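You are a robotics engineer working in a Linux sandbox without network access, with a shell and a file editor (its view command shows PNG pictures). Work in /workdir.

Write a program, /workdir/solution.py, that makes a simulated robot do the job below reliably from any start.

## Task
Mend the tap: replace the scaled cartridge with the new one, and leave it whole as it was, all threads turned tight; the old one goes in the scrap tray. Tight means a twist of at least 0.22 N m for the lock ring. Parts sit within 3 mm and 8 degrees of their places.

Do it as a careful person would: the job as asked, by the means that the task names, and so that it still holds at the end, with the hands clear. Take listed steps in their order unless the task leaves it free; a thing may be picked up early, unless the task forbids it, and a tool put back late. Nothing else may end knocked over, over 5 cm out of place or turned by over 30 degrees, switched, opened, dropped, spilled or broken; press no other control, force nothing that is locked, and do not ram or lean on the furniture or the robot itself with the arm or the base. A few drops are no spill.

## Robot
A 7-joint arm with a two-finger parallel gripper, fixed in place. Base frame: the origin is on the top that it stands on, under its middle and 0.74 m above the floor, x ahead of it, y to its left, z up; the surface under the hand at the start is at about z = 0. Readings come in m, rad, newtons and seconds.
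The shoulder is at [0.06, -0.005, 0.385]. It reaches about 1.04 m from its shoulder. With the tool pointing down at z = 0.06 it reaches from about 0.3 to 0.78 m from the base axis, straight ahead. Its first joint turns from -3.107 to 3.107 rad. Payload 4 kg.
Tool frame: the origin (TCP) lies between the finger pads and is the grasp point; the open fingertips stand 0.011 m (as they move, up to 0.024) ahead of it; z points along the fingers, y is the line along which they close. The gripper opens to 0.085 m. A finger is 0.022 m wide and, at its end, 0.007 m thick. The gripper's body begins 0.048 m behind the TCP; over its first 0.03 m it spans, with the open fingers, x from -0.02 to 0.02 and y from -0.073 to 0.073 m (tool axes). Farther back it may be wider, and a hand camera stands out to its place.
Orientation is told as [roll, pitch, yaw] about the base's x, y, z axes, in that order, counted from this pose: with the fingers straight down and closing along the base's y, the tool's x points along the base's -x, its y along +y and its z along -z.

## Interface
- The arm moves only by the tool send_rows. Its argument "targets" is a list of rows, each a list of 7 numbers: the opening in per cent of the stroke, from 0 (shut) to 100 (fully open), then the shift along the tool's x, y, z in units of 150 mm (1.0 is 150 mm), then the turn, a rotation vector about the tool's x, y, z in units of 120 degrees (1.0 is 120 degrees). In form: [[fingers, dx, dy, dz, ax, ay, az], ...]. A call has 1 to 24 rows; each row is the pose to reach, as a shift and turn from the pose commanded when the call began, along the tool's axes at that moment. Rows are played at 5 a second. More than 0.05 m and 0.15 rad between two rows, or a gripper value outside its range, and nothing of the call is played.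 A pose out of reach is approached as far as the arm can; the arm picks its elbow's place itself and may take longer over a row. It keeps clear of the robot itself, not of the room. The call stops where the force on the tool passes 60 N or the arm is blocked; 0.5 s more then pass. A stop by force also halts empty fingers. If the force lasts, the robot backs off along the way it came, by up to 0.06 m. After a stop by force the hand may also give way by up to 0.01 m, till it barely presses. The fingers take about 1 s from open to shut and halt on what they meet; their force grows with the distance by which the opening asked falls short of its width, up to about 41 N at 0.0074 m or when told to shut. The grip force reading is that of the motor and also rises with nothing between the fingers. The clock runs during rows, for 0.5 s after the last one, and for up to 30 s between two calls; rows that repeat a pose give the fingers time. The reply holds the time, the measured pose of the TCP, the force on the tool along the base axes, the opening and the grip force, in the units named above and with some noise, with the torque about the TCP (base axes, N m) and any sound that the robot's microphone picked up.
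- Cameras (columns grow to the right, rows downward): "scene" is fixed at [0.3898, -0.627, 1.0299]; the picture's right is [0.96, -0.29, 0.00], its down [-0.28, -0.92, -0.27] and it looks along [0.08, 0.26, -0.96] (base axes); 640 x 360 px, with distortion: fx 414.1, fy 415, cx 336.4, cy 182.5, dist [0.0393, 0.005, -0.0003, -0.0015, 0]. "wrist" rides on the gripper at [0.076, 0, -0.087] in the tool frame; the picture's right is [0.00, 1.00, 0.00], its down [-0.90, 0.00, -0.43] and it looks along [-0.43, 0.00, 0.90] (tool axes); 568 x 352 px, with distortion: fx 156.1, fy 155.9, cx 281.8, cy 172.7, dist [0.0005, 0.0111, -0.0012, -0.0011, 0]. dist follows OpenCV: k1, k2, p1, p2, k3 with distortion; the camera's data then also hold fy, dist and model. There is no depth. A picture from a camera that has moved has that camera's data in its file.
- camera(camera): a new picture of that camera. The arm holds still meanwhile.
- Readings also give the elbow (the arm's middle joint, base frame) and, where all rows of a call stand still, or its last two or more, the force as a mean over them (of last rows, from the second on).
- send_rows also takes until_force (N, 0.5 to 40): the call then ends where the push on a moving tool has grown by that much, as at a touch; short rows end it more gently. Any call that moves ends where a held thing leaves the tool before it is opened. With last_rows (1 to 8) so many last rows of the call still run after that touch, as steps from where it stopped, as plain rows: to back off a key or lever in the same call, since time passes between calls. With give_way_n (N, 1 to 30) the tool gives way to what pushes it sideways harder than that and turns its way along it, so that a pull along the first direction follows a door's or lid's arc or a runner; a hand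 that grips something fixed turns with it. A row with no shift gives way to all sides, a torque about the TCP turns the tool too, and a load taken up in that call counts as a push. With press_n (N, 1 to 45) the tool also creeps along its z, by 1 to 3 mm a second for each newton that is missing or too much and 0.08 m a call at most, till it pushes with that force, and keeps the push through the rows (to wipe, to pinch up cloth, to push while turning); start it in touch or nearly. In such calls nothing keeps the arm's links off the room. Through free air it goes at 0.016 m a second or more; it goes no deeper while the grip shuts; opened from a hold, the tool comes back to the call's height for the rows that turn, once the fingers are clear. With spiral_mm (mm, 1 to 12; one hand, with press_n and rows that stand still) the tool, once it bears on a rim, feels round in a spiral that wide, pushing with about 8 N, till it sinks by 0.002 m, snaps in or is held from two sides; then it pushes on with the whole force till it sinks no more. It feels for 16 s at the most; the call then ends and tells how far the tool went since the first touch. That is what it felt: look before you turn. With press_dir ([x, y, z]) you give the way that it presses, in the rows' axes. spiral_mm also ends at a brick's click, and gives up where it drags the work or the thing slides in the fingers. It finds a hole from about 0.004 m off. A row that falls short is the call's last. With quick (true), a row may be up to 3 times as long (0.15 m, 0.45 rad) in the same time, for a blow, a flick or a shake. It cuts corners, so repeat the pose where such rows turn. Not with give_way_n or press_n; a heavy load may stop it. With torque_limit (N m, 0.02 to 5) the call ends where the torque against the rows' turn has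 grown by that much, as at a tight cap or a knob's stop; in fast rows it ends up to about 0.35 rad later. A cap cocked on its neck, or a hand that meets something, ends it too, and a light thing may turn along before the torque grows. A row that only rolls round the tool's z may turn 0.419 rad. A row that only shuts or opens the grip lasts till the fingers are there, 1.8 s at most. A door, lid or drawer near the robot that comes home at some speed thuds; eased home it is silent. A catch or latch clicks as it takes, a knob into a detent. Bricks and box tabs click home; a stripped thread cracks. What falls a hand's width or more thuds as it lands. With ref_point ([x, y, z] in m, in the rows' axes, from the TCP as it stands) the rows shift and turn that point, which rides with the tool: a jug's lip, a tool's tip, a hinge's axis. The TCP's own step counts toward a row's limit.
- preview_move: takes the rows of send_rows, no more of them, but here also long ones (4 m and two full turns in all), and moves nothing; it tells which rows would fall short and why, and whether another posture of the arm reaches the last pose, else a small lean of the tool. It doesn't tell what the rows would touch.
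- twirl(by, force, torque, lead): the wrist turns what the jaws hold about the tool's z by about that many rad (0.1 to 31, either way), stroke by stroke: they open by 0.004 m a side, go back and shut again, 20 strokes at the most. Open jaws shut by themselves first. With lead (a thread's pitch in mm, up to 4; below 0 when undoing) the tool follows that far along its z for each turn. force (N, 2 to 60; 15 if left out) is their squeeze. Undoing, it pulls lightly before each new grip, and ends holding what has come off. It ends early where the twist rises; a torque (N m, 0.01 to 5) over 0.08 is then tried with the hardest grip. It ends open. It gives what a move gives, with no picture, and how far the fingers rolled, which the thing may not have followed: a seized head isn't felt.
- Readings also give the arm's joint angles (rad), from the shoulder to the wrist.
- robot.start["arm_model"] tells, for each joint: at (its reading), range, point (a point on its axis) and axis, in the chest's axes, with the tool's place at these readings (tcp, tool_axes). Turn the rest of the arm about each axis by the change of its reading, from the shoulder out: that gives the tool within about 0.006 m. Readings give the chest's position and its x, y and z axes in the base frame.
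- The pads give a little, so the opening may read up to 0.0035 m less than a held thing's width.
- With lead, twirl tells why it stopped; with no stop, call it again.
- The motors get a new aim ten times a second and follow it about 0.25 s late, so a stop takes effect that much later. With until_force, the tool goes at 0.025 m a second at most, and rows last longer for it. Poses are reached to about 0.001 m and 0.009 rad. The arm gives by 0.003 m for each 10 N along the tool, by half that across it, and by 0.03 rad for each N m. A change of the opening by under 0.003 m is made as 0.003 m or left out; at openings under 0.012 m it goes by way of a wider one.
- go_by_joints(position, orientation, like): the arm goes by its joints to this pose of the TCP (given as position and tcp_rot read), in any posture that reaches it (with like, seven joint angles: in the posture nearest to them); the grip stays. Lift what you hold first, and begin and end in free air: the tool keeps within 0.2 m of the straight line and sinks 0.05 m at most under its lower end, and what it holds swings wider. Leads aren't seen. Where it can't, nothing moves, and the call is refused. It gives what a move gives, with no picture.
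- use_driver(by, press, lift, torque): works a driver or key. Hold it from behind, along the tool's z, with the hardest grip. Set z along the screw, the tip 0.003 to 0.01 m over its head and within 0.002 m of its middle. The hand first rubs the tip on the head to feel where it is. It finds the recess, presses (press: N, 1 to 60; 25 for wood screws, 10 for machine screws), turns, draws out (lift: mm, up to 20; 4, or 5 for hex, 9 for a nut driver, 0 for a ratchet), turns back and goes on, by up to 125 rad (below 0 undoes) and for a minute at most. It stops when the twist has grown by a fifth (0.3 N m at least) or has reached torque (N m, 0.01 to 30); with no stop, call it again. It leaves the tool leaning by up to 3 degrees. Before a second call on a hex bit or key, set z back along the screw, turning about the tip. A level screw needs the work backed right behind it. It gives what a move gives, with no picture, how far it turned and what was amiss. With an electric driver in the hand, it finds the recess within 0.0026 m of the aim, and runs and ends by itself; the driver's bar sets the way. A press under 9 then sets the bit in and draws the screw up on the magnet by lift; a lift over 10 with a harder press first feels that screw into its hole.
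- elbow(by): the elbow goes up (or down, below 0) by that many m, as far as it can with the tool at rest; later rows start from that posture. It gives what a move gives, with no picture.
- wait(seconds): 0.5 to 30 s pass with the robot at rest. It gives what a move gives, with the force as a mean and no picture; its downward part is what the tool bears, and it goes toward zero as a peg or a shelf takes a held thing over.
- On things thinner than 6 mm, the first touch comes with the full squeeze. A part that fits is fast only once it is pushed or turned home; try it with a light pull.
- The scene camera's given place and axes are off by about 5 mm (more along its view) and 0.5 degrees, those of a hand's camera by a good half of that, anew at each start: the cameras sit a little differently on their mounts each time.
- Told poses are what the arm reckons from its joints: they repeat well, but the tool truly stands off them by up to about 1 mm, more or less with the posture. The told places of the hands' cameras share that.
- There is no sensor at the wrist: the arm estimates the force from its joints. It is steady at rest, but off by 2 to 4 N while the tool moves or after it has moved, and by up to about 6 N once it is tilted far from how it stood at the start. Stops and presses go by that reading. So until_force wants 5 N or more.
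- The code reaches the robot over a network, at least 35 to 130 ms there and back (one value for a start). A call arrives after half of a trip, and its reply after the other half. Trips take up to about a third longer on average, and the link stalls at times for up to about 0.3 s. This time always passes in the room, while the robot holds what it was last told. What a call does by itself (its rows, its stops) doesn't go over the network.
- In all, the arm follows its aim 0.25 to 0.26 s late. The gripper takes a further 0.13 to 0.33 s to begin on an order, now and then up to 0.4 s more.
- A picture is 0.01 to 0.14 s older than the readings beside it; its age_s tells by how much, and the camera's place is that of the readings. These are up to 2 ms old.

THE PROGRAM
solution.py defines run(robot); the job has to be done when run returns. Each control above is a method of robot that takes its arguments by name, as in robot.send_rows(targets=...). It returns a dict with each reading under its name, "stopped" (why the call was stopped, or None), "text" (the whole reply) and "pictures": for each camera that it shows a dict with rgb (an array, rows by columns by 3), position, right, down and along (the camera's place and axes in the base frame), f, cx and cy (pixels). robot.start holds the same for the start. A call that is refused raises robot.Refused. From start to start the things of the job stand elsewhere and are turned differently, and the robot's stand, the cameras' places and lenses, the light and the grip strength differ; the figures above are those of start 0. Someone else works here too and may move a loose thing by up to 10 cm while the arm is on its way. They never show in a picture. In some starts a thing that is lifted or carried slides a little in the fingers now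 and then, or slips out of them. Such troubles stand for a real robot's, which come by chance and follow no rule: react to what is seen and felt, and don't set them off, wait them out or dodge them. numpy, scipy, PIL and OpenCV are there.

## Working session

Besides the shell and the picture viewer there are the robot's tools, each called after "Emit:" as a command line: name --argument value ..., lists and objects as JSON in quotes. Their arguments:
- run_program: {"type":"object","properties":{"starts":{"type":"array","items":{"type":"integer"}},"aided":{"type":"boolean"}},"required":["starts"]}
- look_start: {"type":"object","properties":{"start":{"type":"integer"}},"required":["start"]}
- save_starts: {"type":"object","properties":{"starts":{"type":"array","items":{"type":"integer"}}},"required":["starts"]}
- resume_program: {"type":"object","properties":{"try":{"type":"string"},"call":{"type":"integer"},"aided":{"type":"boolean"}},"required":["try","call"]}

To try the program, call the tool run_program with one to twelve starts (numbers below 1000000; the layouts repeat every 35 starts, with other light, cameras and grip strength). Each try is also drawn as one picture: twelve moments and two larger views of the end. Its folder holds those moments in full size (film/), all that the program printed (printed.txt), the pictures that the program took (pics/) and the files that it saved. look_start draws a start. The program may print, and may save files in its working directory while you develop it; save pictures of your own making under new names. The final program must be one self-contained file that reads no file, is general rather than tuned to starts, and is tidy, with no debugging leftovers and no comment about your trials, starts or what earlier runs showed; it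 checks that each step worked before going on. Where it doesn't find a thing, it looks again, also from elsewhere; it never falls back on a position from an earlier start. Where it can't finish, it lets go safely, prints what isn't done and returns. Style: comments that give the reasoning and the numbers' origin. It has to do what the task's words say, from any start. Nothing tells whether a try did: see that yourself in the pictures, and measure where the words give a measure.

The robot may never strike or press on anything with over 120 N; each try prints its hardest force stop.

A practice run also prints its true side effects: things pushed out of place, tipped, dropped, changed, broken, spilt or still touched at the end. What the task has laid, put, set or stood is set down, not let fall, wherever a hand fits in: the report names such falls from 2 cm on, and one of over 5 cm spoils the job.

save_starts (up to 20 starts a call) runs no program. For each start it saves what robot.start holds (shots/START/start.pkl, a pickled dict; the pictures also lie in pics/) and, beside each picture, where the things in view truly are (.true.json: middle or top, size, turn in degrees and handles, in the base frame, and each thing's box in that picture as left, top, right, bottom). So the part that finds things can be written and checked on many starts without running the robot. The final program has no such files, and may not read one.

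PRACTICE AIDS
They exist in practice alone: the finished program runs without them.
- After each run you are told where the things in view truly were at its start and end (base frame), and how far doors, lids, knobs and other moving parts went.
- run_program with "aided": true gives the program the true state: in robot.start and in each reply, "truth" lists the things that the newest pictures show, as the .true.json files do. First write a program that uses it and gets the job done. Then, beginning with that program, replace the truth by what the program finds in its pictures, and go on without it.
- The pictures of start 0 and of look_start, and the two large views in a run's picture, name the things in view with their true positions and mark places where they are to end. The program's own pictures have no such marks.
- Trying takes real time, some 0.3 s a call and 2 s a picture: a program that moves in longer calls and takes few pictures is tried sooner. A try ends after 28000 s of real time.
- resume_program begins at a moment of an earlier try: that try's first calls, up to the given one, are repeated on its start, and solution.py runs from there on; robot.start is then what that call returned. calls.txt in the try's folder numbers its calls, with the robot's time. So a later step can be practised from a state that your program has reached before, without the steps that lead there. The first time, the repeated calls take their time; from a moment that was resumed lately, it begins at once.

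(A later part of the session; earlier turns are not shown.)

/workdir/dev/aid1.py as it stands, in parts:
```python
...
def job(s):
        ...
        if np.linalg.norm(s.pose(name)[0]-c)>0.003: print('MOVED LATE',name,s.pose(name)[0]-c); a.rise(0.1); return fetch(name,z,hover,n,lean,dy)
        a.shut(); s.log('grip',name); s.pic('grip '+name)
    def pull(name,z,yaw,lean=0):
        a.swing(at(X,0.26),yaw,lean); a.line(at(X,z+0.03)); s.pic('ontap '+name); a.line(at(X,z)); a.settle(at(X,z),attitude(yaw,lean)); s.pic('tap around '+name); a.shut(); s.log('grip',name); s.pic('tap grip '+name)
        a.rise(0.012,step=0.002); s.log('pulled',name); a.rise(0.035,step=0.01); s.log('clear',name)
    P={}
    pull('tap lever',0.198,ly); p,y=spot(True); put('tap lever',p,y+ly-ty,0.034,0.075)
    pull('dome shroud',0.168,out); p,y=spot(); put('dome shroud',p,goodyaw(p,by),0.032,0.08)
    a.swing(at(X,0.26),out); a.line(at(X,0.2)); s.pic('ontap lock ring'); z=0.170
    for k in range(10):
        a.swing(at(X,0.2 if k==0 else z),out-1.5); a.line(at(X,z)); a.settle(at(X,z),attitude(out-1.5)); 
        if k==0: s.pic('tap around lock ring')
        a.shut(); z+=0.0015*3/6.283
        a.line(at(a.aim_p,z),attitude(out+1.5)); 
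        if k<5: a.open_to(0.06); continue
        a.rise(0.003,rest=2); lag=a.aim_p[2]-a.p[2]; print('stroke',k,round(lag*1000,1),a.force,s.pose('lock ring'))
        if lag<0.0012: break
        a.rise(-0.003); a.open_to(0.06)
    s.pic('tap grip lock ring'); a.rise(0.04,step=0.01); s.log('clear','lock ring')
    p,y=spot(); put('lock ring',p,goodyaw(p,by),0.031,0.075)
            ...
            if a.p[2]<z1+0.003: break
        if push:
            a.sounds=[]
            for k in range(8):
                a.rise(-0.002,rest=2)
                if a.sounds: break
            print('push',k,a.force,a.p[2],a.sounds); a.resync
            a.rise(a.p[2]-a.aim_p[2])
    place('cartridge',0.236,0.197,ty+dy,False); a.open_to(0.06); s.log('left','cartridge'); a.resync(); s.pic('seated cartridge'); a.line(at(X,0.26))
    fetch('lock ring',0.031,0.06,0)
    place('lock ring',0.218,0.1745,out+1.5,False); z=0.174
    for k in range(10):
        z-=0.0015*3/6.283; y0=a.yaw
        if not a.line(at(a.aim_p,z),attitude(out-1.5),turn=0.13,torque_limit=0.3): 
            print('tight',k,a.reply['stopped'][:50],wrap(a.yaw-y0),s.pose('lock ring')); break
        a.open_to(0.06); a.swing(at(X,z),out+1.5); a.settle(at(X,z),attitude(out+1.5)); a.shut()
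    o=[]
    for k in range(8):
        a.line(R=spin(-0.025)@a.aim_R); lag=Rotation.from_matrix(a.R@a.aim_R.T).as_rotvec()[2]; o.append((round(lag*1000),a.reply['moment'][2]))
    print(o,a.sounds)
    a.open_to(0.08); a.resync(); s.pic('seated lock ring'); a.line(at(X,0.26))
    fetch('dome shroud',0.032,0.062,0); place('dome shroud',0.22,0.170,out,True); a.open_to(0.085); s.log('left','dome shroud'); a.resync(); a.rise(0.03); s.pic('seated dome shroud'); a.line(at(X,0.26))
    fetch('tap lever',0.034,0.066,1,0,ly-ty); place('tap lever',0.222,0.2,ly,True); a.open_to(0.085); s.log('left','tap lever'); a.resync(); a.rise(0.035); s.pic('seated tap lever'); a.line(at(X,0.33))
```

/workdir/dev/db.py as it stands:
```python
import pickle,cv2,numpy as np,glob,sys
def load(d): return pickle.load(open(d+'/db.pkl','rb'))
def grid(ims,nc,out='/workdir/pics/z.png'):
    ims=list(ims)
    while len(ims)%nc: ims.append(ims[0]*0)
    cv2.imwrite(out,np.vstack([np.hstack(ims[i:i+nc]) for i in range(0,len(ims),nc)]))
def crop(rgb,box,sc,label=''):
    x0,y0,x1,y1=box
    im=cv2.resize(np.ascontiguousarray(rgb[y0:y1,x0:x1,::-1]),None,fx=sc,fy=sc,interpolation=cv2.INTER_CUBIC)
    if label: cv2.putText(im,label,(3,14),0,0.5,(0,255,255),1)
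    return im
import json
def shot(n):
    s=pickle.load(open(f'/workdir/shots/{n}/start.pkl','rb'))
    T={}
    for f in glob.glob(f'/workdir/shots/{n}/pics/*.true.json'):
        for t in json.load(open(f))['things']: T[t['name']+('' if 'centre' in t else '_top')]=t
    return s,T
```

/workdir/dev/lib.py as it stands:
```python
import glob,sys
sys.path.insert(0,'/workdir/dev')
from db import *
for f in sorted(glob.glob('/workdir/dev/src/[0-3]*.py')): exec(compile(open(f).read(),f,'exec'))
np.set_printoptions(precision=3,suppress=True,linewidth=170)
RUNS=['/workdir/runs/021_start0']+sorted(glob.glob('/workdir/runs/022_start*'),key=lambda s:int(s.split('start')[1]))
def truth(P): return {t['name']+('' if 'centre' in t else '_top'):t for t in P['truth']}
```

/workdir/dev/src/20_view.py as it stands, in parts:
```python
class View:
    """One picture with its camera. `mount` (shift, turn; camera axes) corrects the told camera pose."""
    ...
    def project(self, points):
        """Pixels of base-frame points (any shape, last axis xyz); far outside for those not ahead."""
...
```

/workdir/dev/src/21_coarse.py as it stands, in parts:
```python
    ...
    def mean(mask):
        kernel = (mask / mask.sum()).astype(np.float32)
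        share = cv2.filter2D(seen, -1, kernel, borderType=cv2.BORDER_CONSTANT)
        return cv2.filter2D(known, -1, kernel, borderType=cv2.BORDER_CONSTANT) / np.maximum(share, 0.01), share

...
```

View /workdir/pics/z.png

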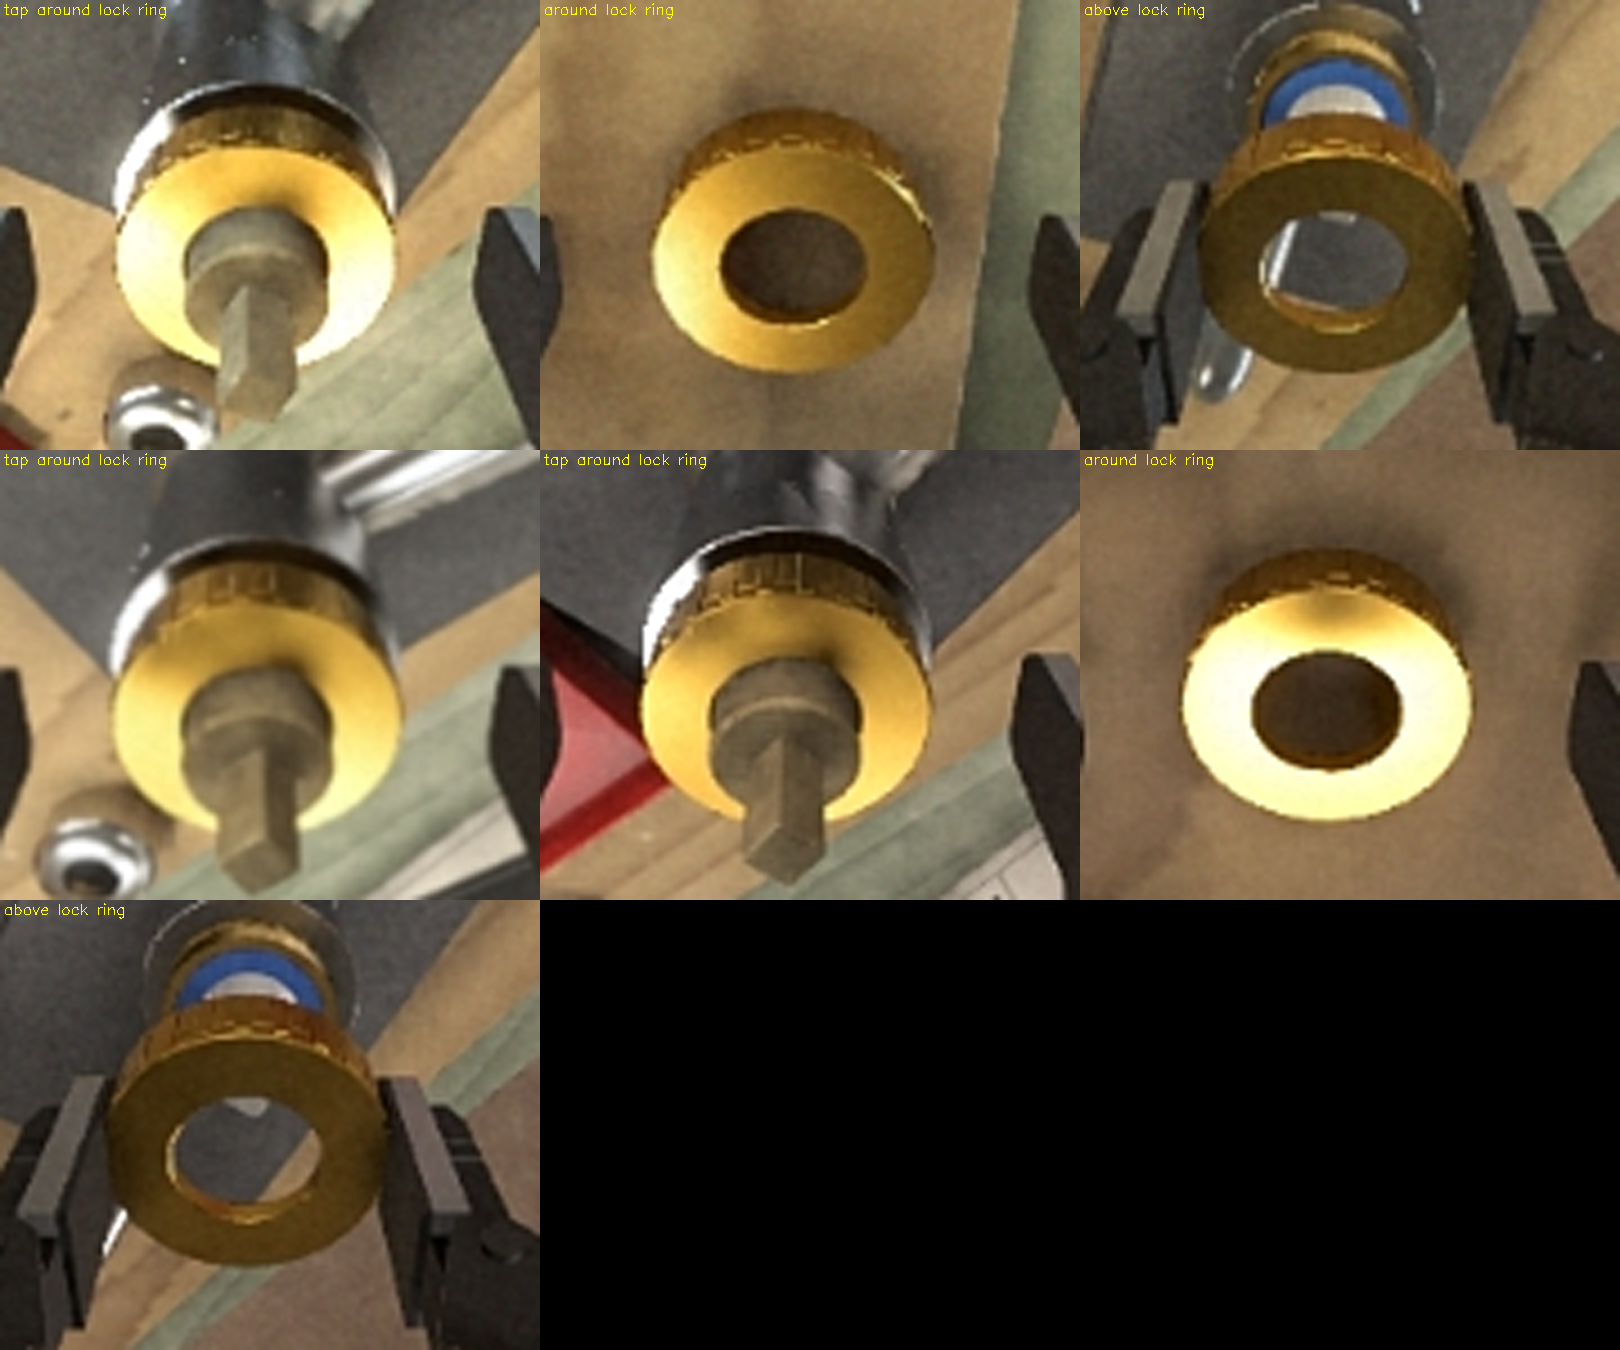

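```bash
cd /workdir && cat > /tmp/b.py <<'EOF'
exec(open('/workdir/dev/lib.py').read())
name=sys.argv[1]; box=tuple(map(int,sys.argv[2].split(','))); tags=sys.argv[4].split(',')
ims=[]
for d in [RUNS[int(i)] for i in sys.argv[3].split(',')]:
    D=load(d)
    for tag in tags:
        P=[P for P in D if P['tag']==tag+' '+name]
        ims.append(crop(P[-1]['rgb'] if P else D[0]['rgb']*0,box,3.4,tag))
grid(ims,len(tags))
EOF
python /tmp/b.py "dome shroud" 225,150,345,250 0,3,8,11 "tap around,held,around,above"
```

```text
(no output)
```

View /workdir/pics/z.png

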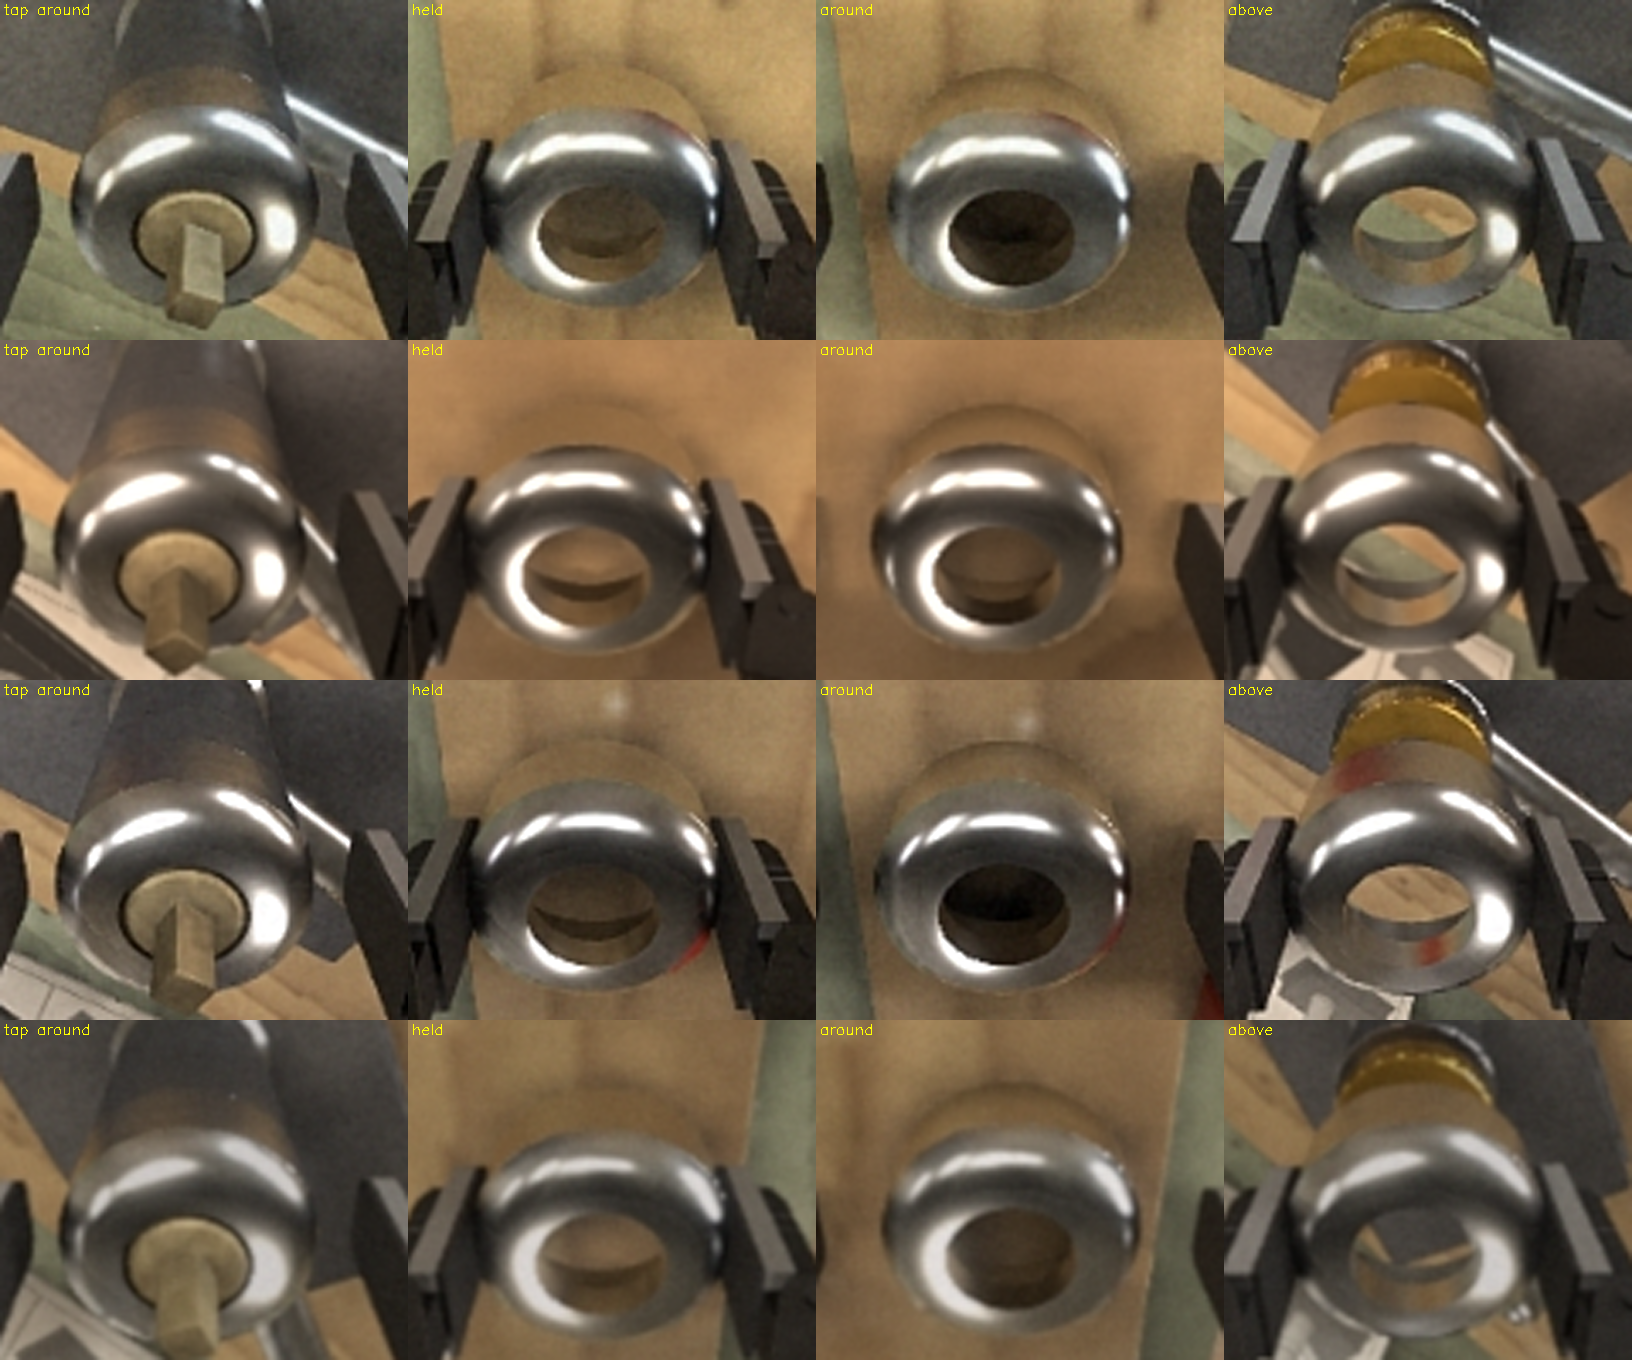

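```bash
cd /workdir && python /tmp/b.py "cartridge" 225,115,345,240 0,3,8 "hover,around,above,seated"; cp pics/z.png pics/z1.png;  python /tmp/b.py "tap lever" 225,125,345,250 0,3,8 "tap around,held,around,above"
```

```text
(no output)
```

View /workdir/pics/z1.png

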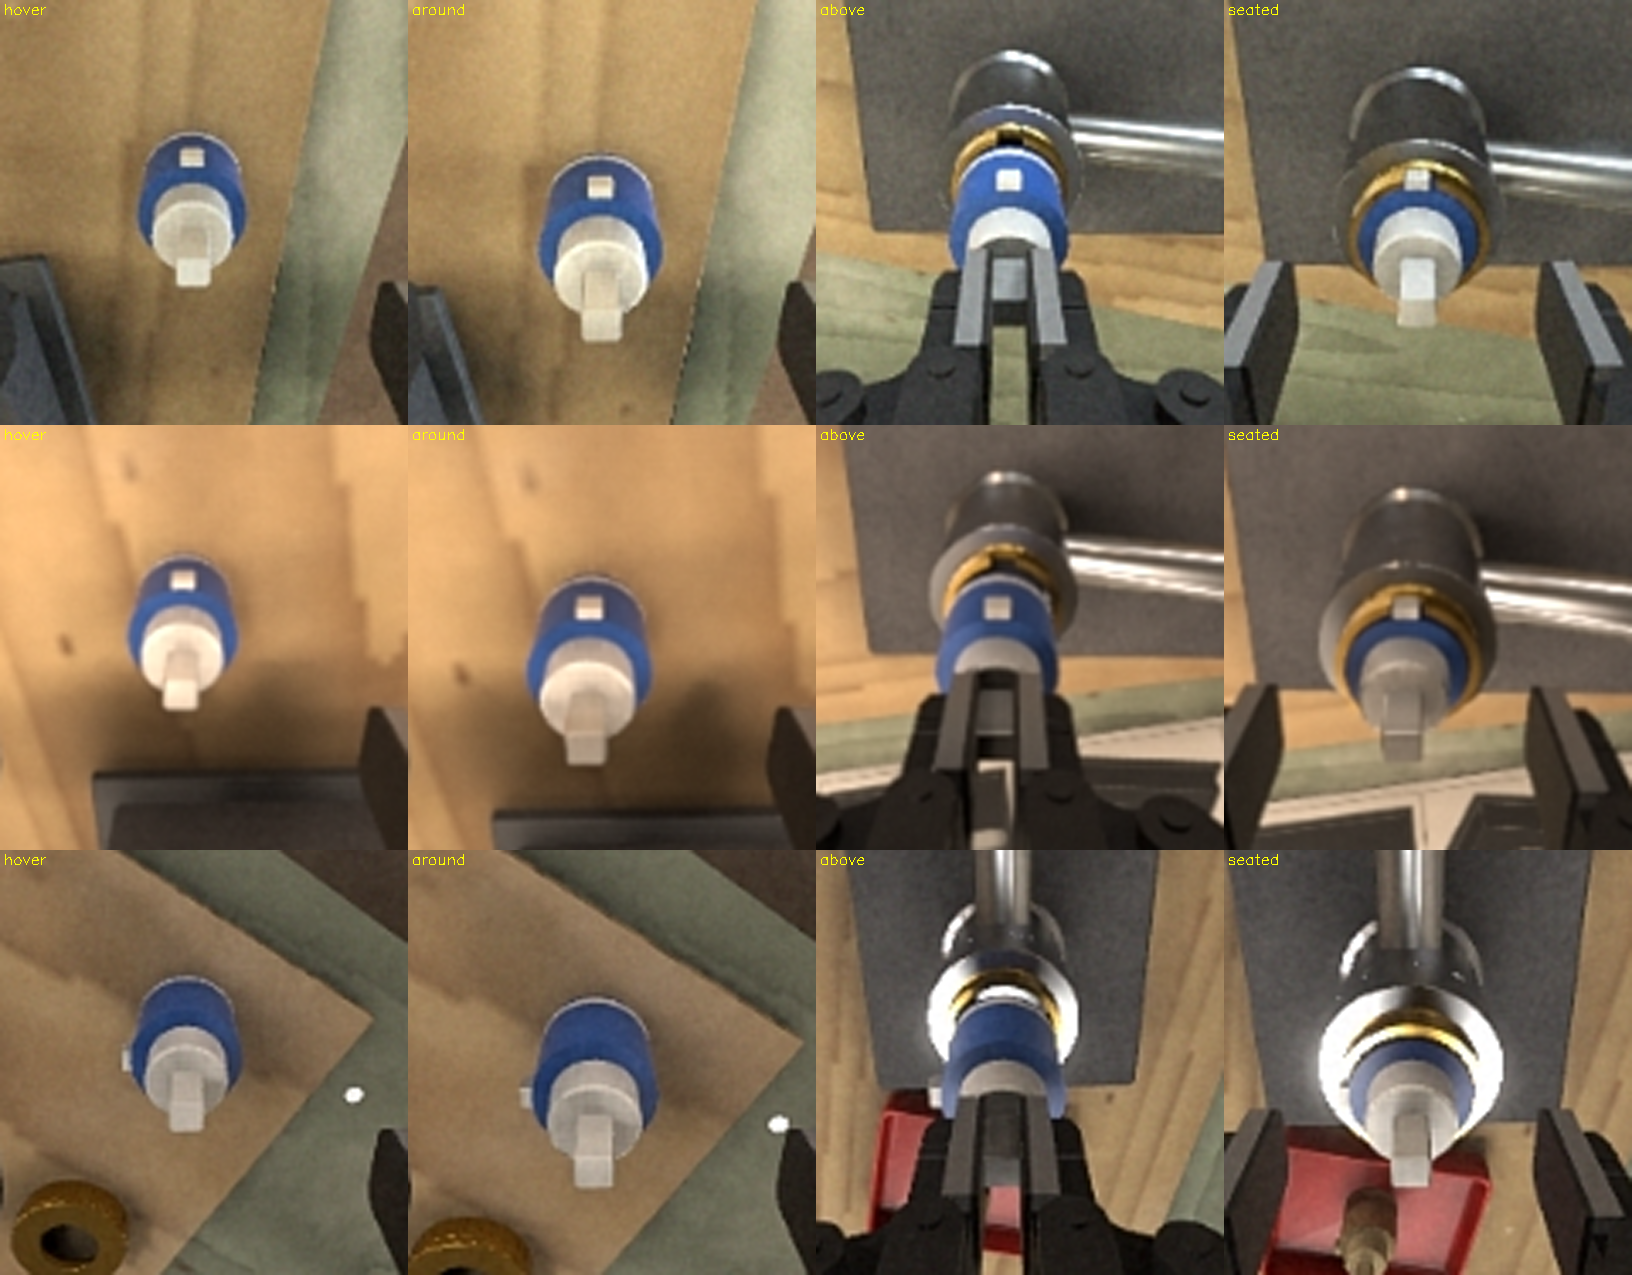

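View /workdir/pics/z.png

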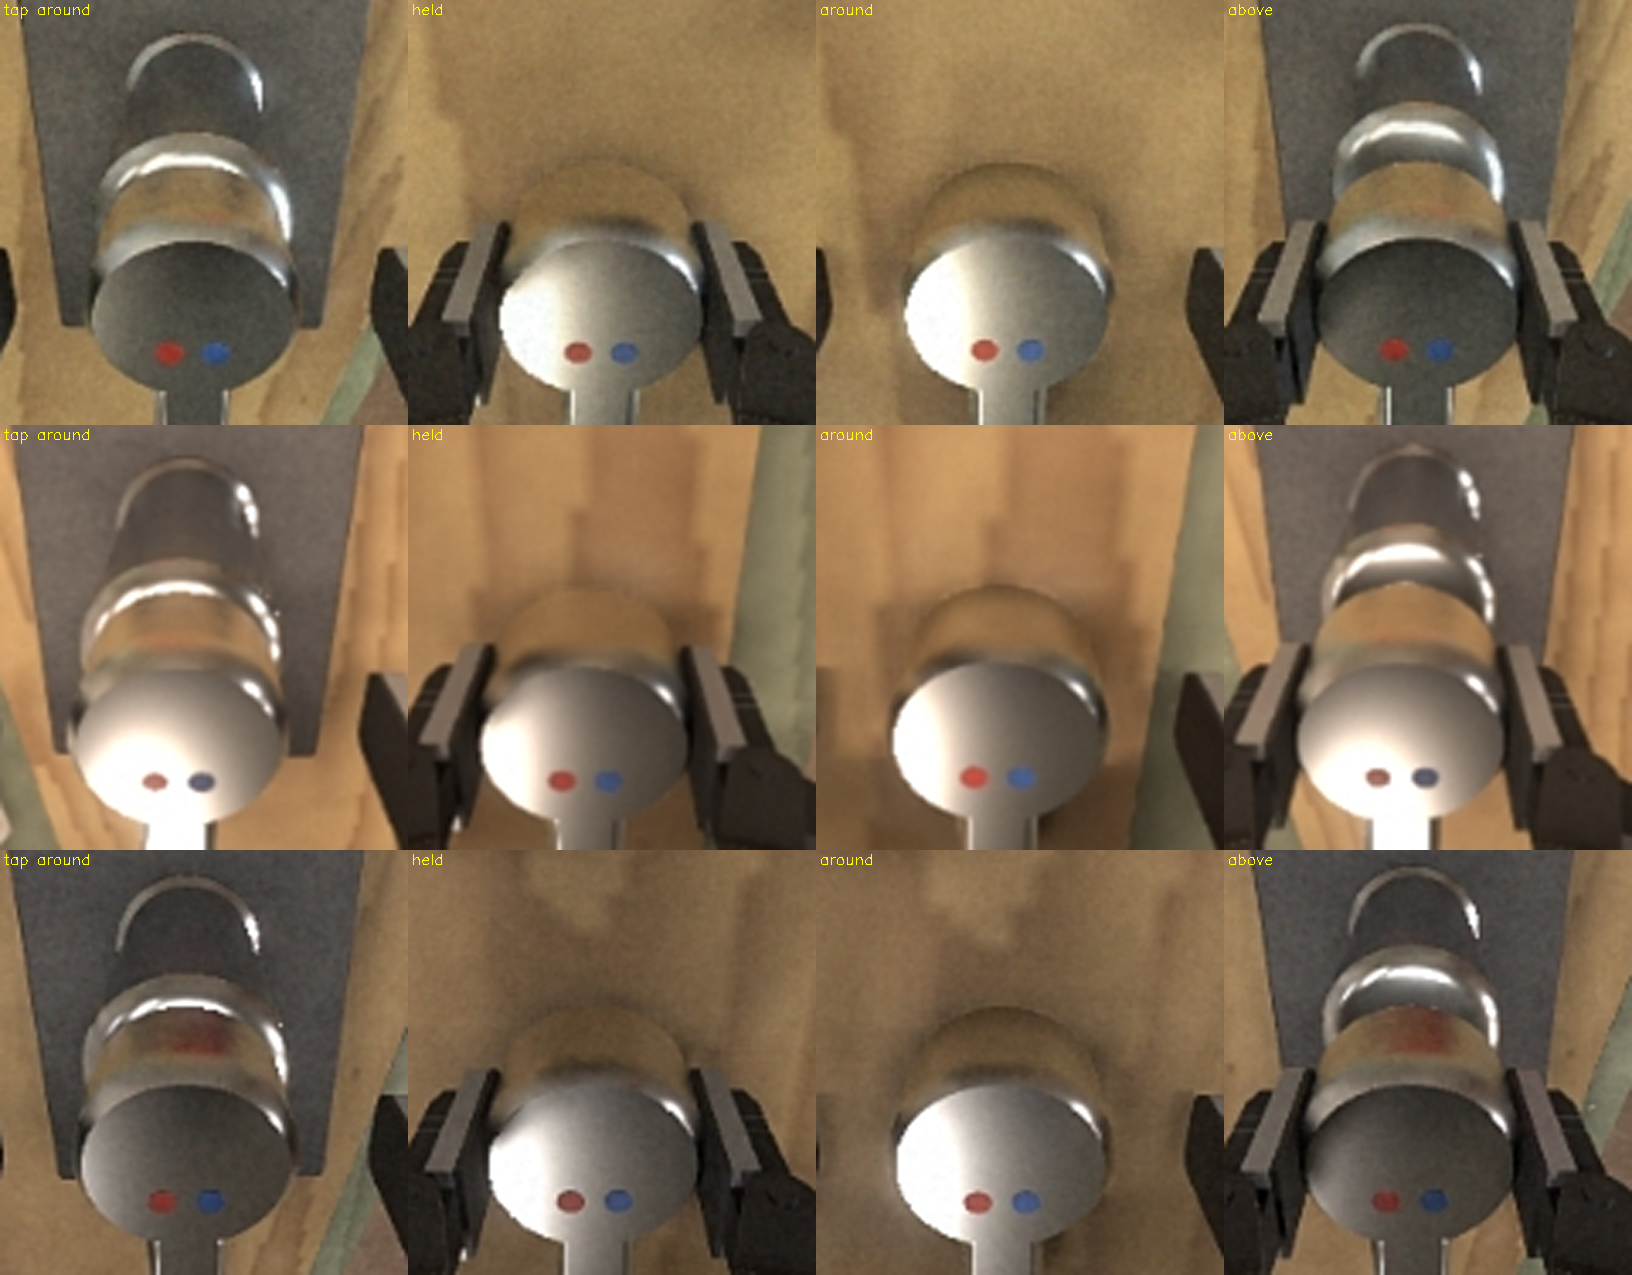

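```bash
cd /workdir && cat > /tmp/b.py <<'EOF'
exec(open('/workdir/dev/lib.py').read())
C=pickle.load(open('dev/cal.pkl','rb'))
def grain(rgb):
    s=cv2.GaussianBlur(rgb,(0,0),0.7); gx=cv2.Scharr(s,-1,1,0)/32; gy=cv2.Scharr(s,-1,0,1)/32
    xx,yy,xy=(gx*gx).mean(-1),(gy*gy).mean(-1),(gx*gy).mean(-1)
    return np.stack([xx,yy,xy],-1)
sets={'tap lever':(('ontap tap lever','tap around tap lever','cal'),.168,.208),'dome shroud':(('ontap dome shroud','tap around dome shroud','seated dome shroud'),.14,.18),'lock ring':(('ontap lock ring','tap around lock ring'),.138,.178),'cart':(('seated cartridge',),.14,.18),'empty':(('empty',),.13,.17)}
ims=[]
DB={d:[P for P in load(d) if any(P['tag'] in s[0] for s in sets.values())] for d in RUNS}
for name,(tags,z0,z1) in sets.items():
    r,z=np.meshgrid(np.arange(0.002,0.032,0.0002),np.arange(z1,z0,-0.0002)); acc=np.zeros(r.shape+(3,)); n=0
    for d in RUNS:
        x=C[d]
        for P in DB[d]:
            if P['tag'] not in tags: continue
            v=View(P,x[:6]); g=grain(v.rgb); a0=np.arctan2(*(v.origin[:2]-x[6:8])[::-1]); n+=1
            for a in np.radians(np.arange(5,360,10)):
                pt=lambda a:np.stack([x[6]+r*np.cos(a0+a),x[7]+r*np.sin(a0+a),z],-1)
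                p=v.project(pt(a)); t=v.project(pt(a+0.01))-p; t/=np.linalg.norm(t,axis=-1,keepdims=True)
                J=cv2.remap(g,p.astype(np.float32),None,cv2.INTER_LINEAR)
                e=np.sqrt(np.maximum(J[...,0]*t[...,1]**2+J[...,1]*t[...,0]**2-2*J[...,2]*t[...,0]*t[...,1],0))
                acc[...,0 if np.cos(a)>0.5 else 2 if np.cos(a)<-0.5 else 1]+=np.sqrt(np.minimum(e,30))
    acc/=n*12; im=np.clip((acc-1.2)/3*255,0,255).astype(np.uint8); im=cv2.resize(im,None,fx=2.2,fy=2.2)
    for k in range(5,31,5): cv2.putText(im,str(k),(int((k-2)*11)-5,435),0,0.4,(255,255,255)); im[420:424,int((k-2)*11)]=255
    for k in range(int(z0*1000/5+1)*5,int(z1*1000),5): y=int((z1*1000-k)*11); cv2.putText(im,str(k),(6,y+4),0,0.4,(255,255,255)); im[y,:5]=255
    ims.append(im[:440])
    s=acc.sum(-1); m=(s==ndimage.maximum_filter(s,9)); idx=np.argsort(-s[m])[:6]
    print(name,n,[(round(r[m][i]*1000,1),round(z[m][i]*1000,1),round(s[m][i],1)) for i in idx])
grid(ims,5)
EOF
python /tmp/b.py | sed 's/np.float64//g'
```

```text
tap lever 78 [((21.0), (202.8), (11.3)), ((28.6), (190.8), (8.3)), ((25.6), (173.8), (8.3)), ((23.4), (168.2), (8.1)), ((24.6), (177.2), (8.0)), ((27.6), (168.2), (7.8))]
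dome shroud 37 [((11.8), (171.8), (13.3)), ((23.2), (168.4), (11.4)), ((21.0), (172.8), (11.3)), ((20.2), (160.0), (10.5)), ((27.6), (166.6), (10.2)), ((16.2), (180.0), (9.8))]
lock ring 26 [((24.0), (162.8), (11.7)), ((12.0), (171.6), (11.6)), ((13.4), (164.8), (9.8)), ((27.4), (156.8), (9.5)), ((27.2), (147.6), (9.2)), ((29.2), (153.6), (8.8))]
cart 11 [((12.2), (171.6), (11.6)), ((15.0), (166.4), (11.4)), ((18.0), (160.4), (11.4)), ((12.8), (161.0), (10.9)), ((12.4), (159.8), (10.9)), ((20.4), (158.0), (10.7))]
empty 13 [((17.8), (157.8), (11.8)), ((20.6), (156.8), (10.8)), ((27.2), (145.6), (10.7)), ((21.6), (152.8), (10.4)), ((19.4), (142.6), (9.4)), ((18.6), (144.2), (9.4))]
```

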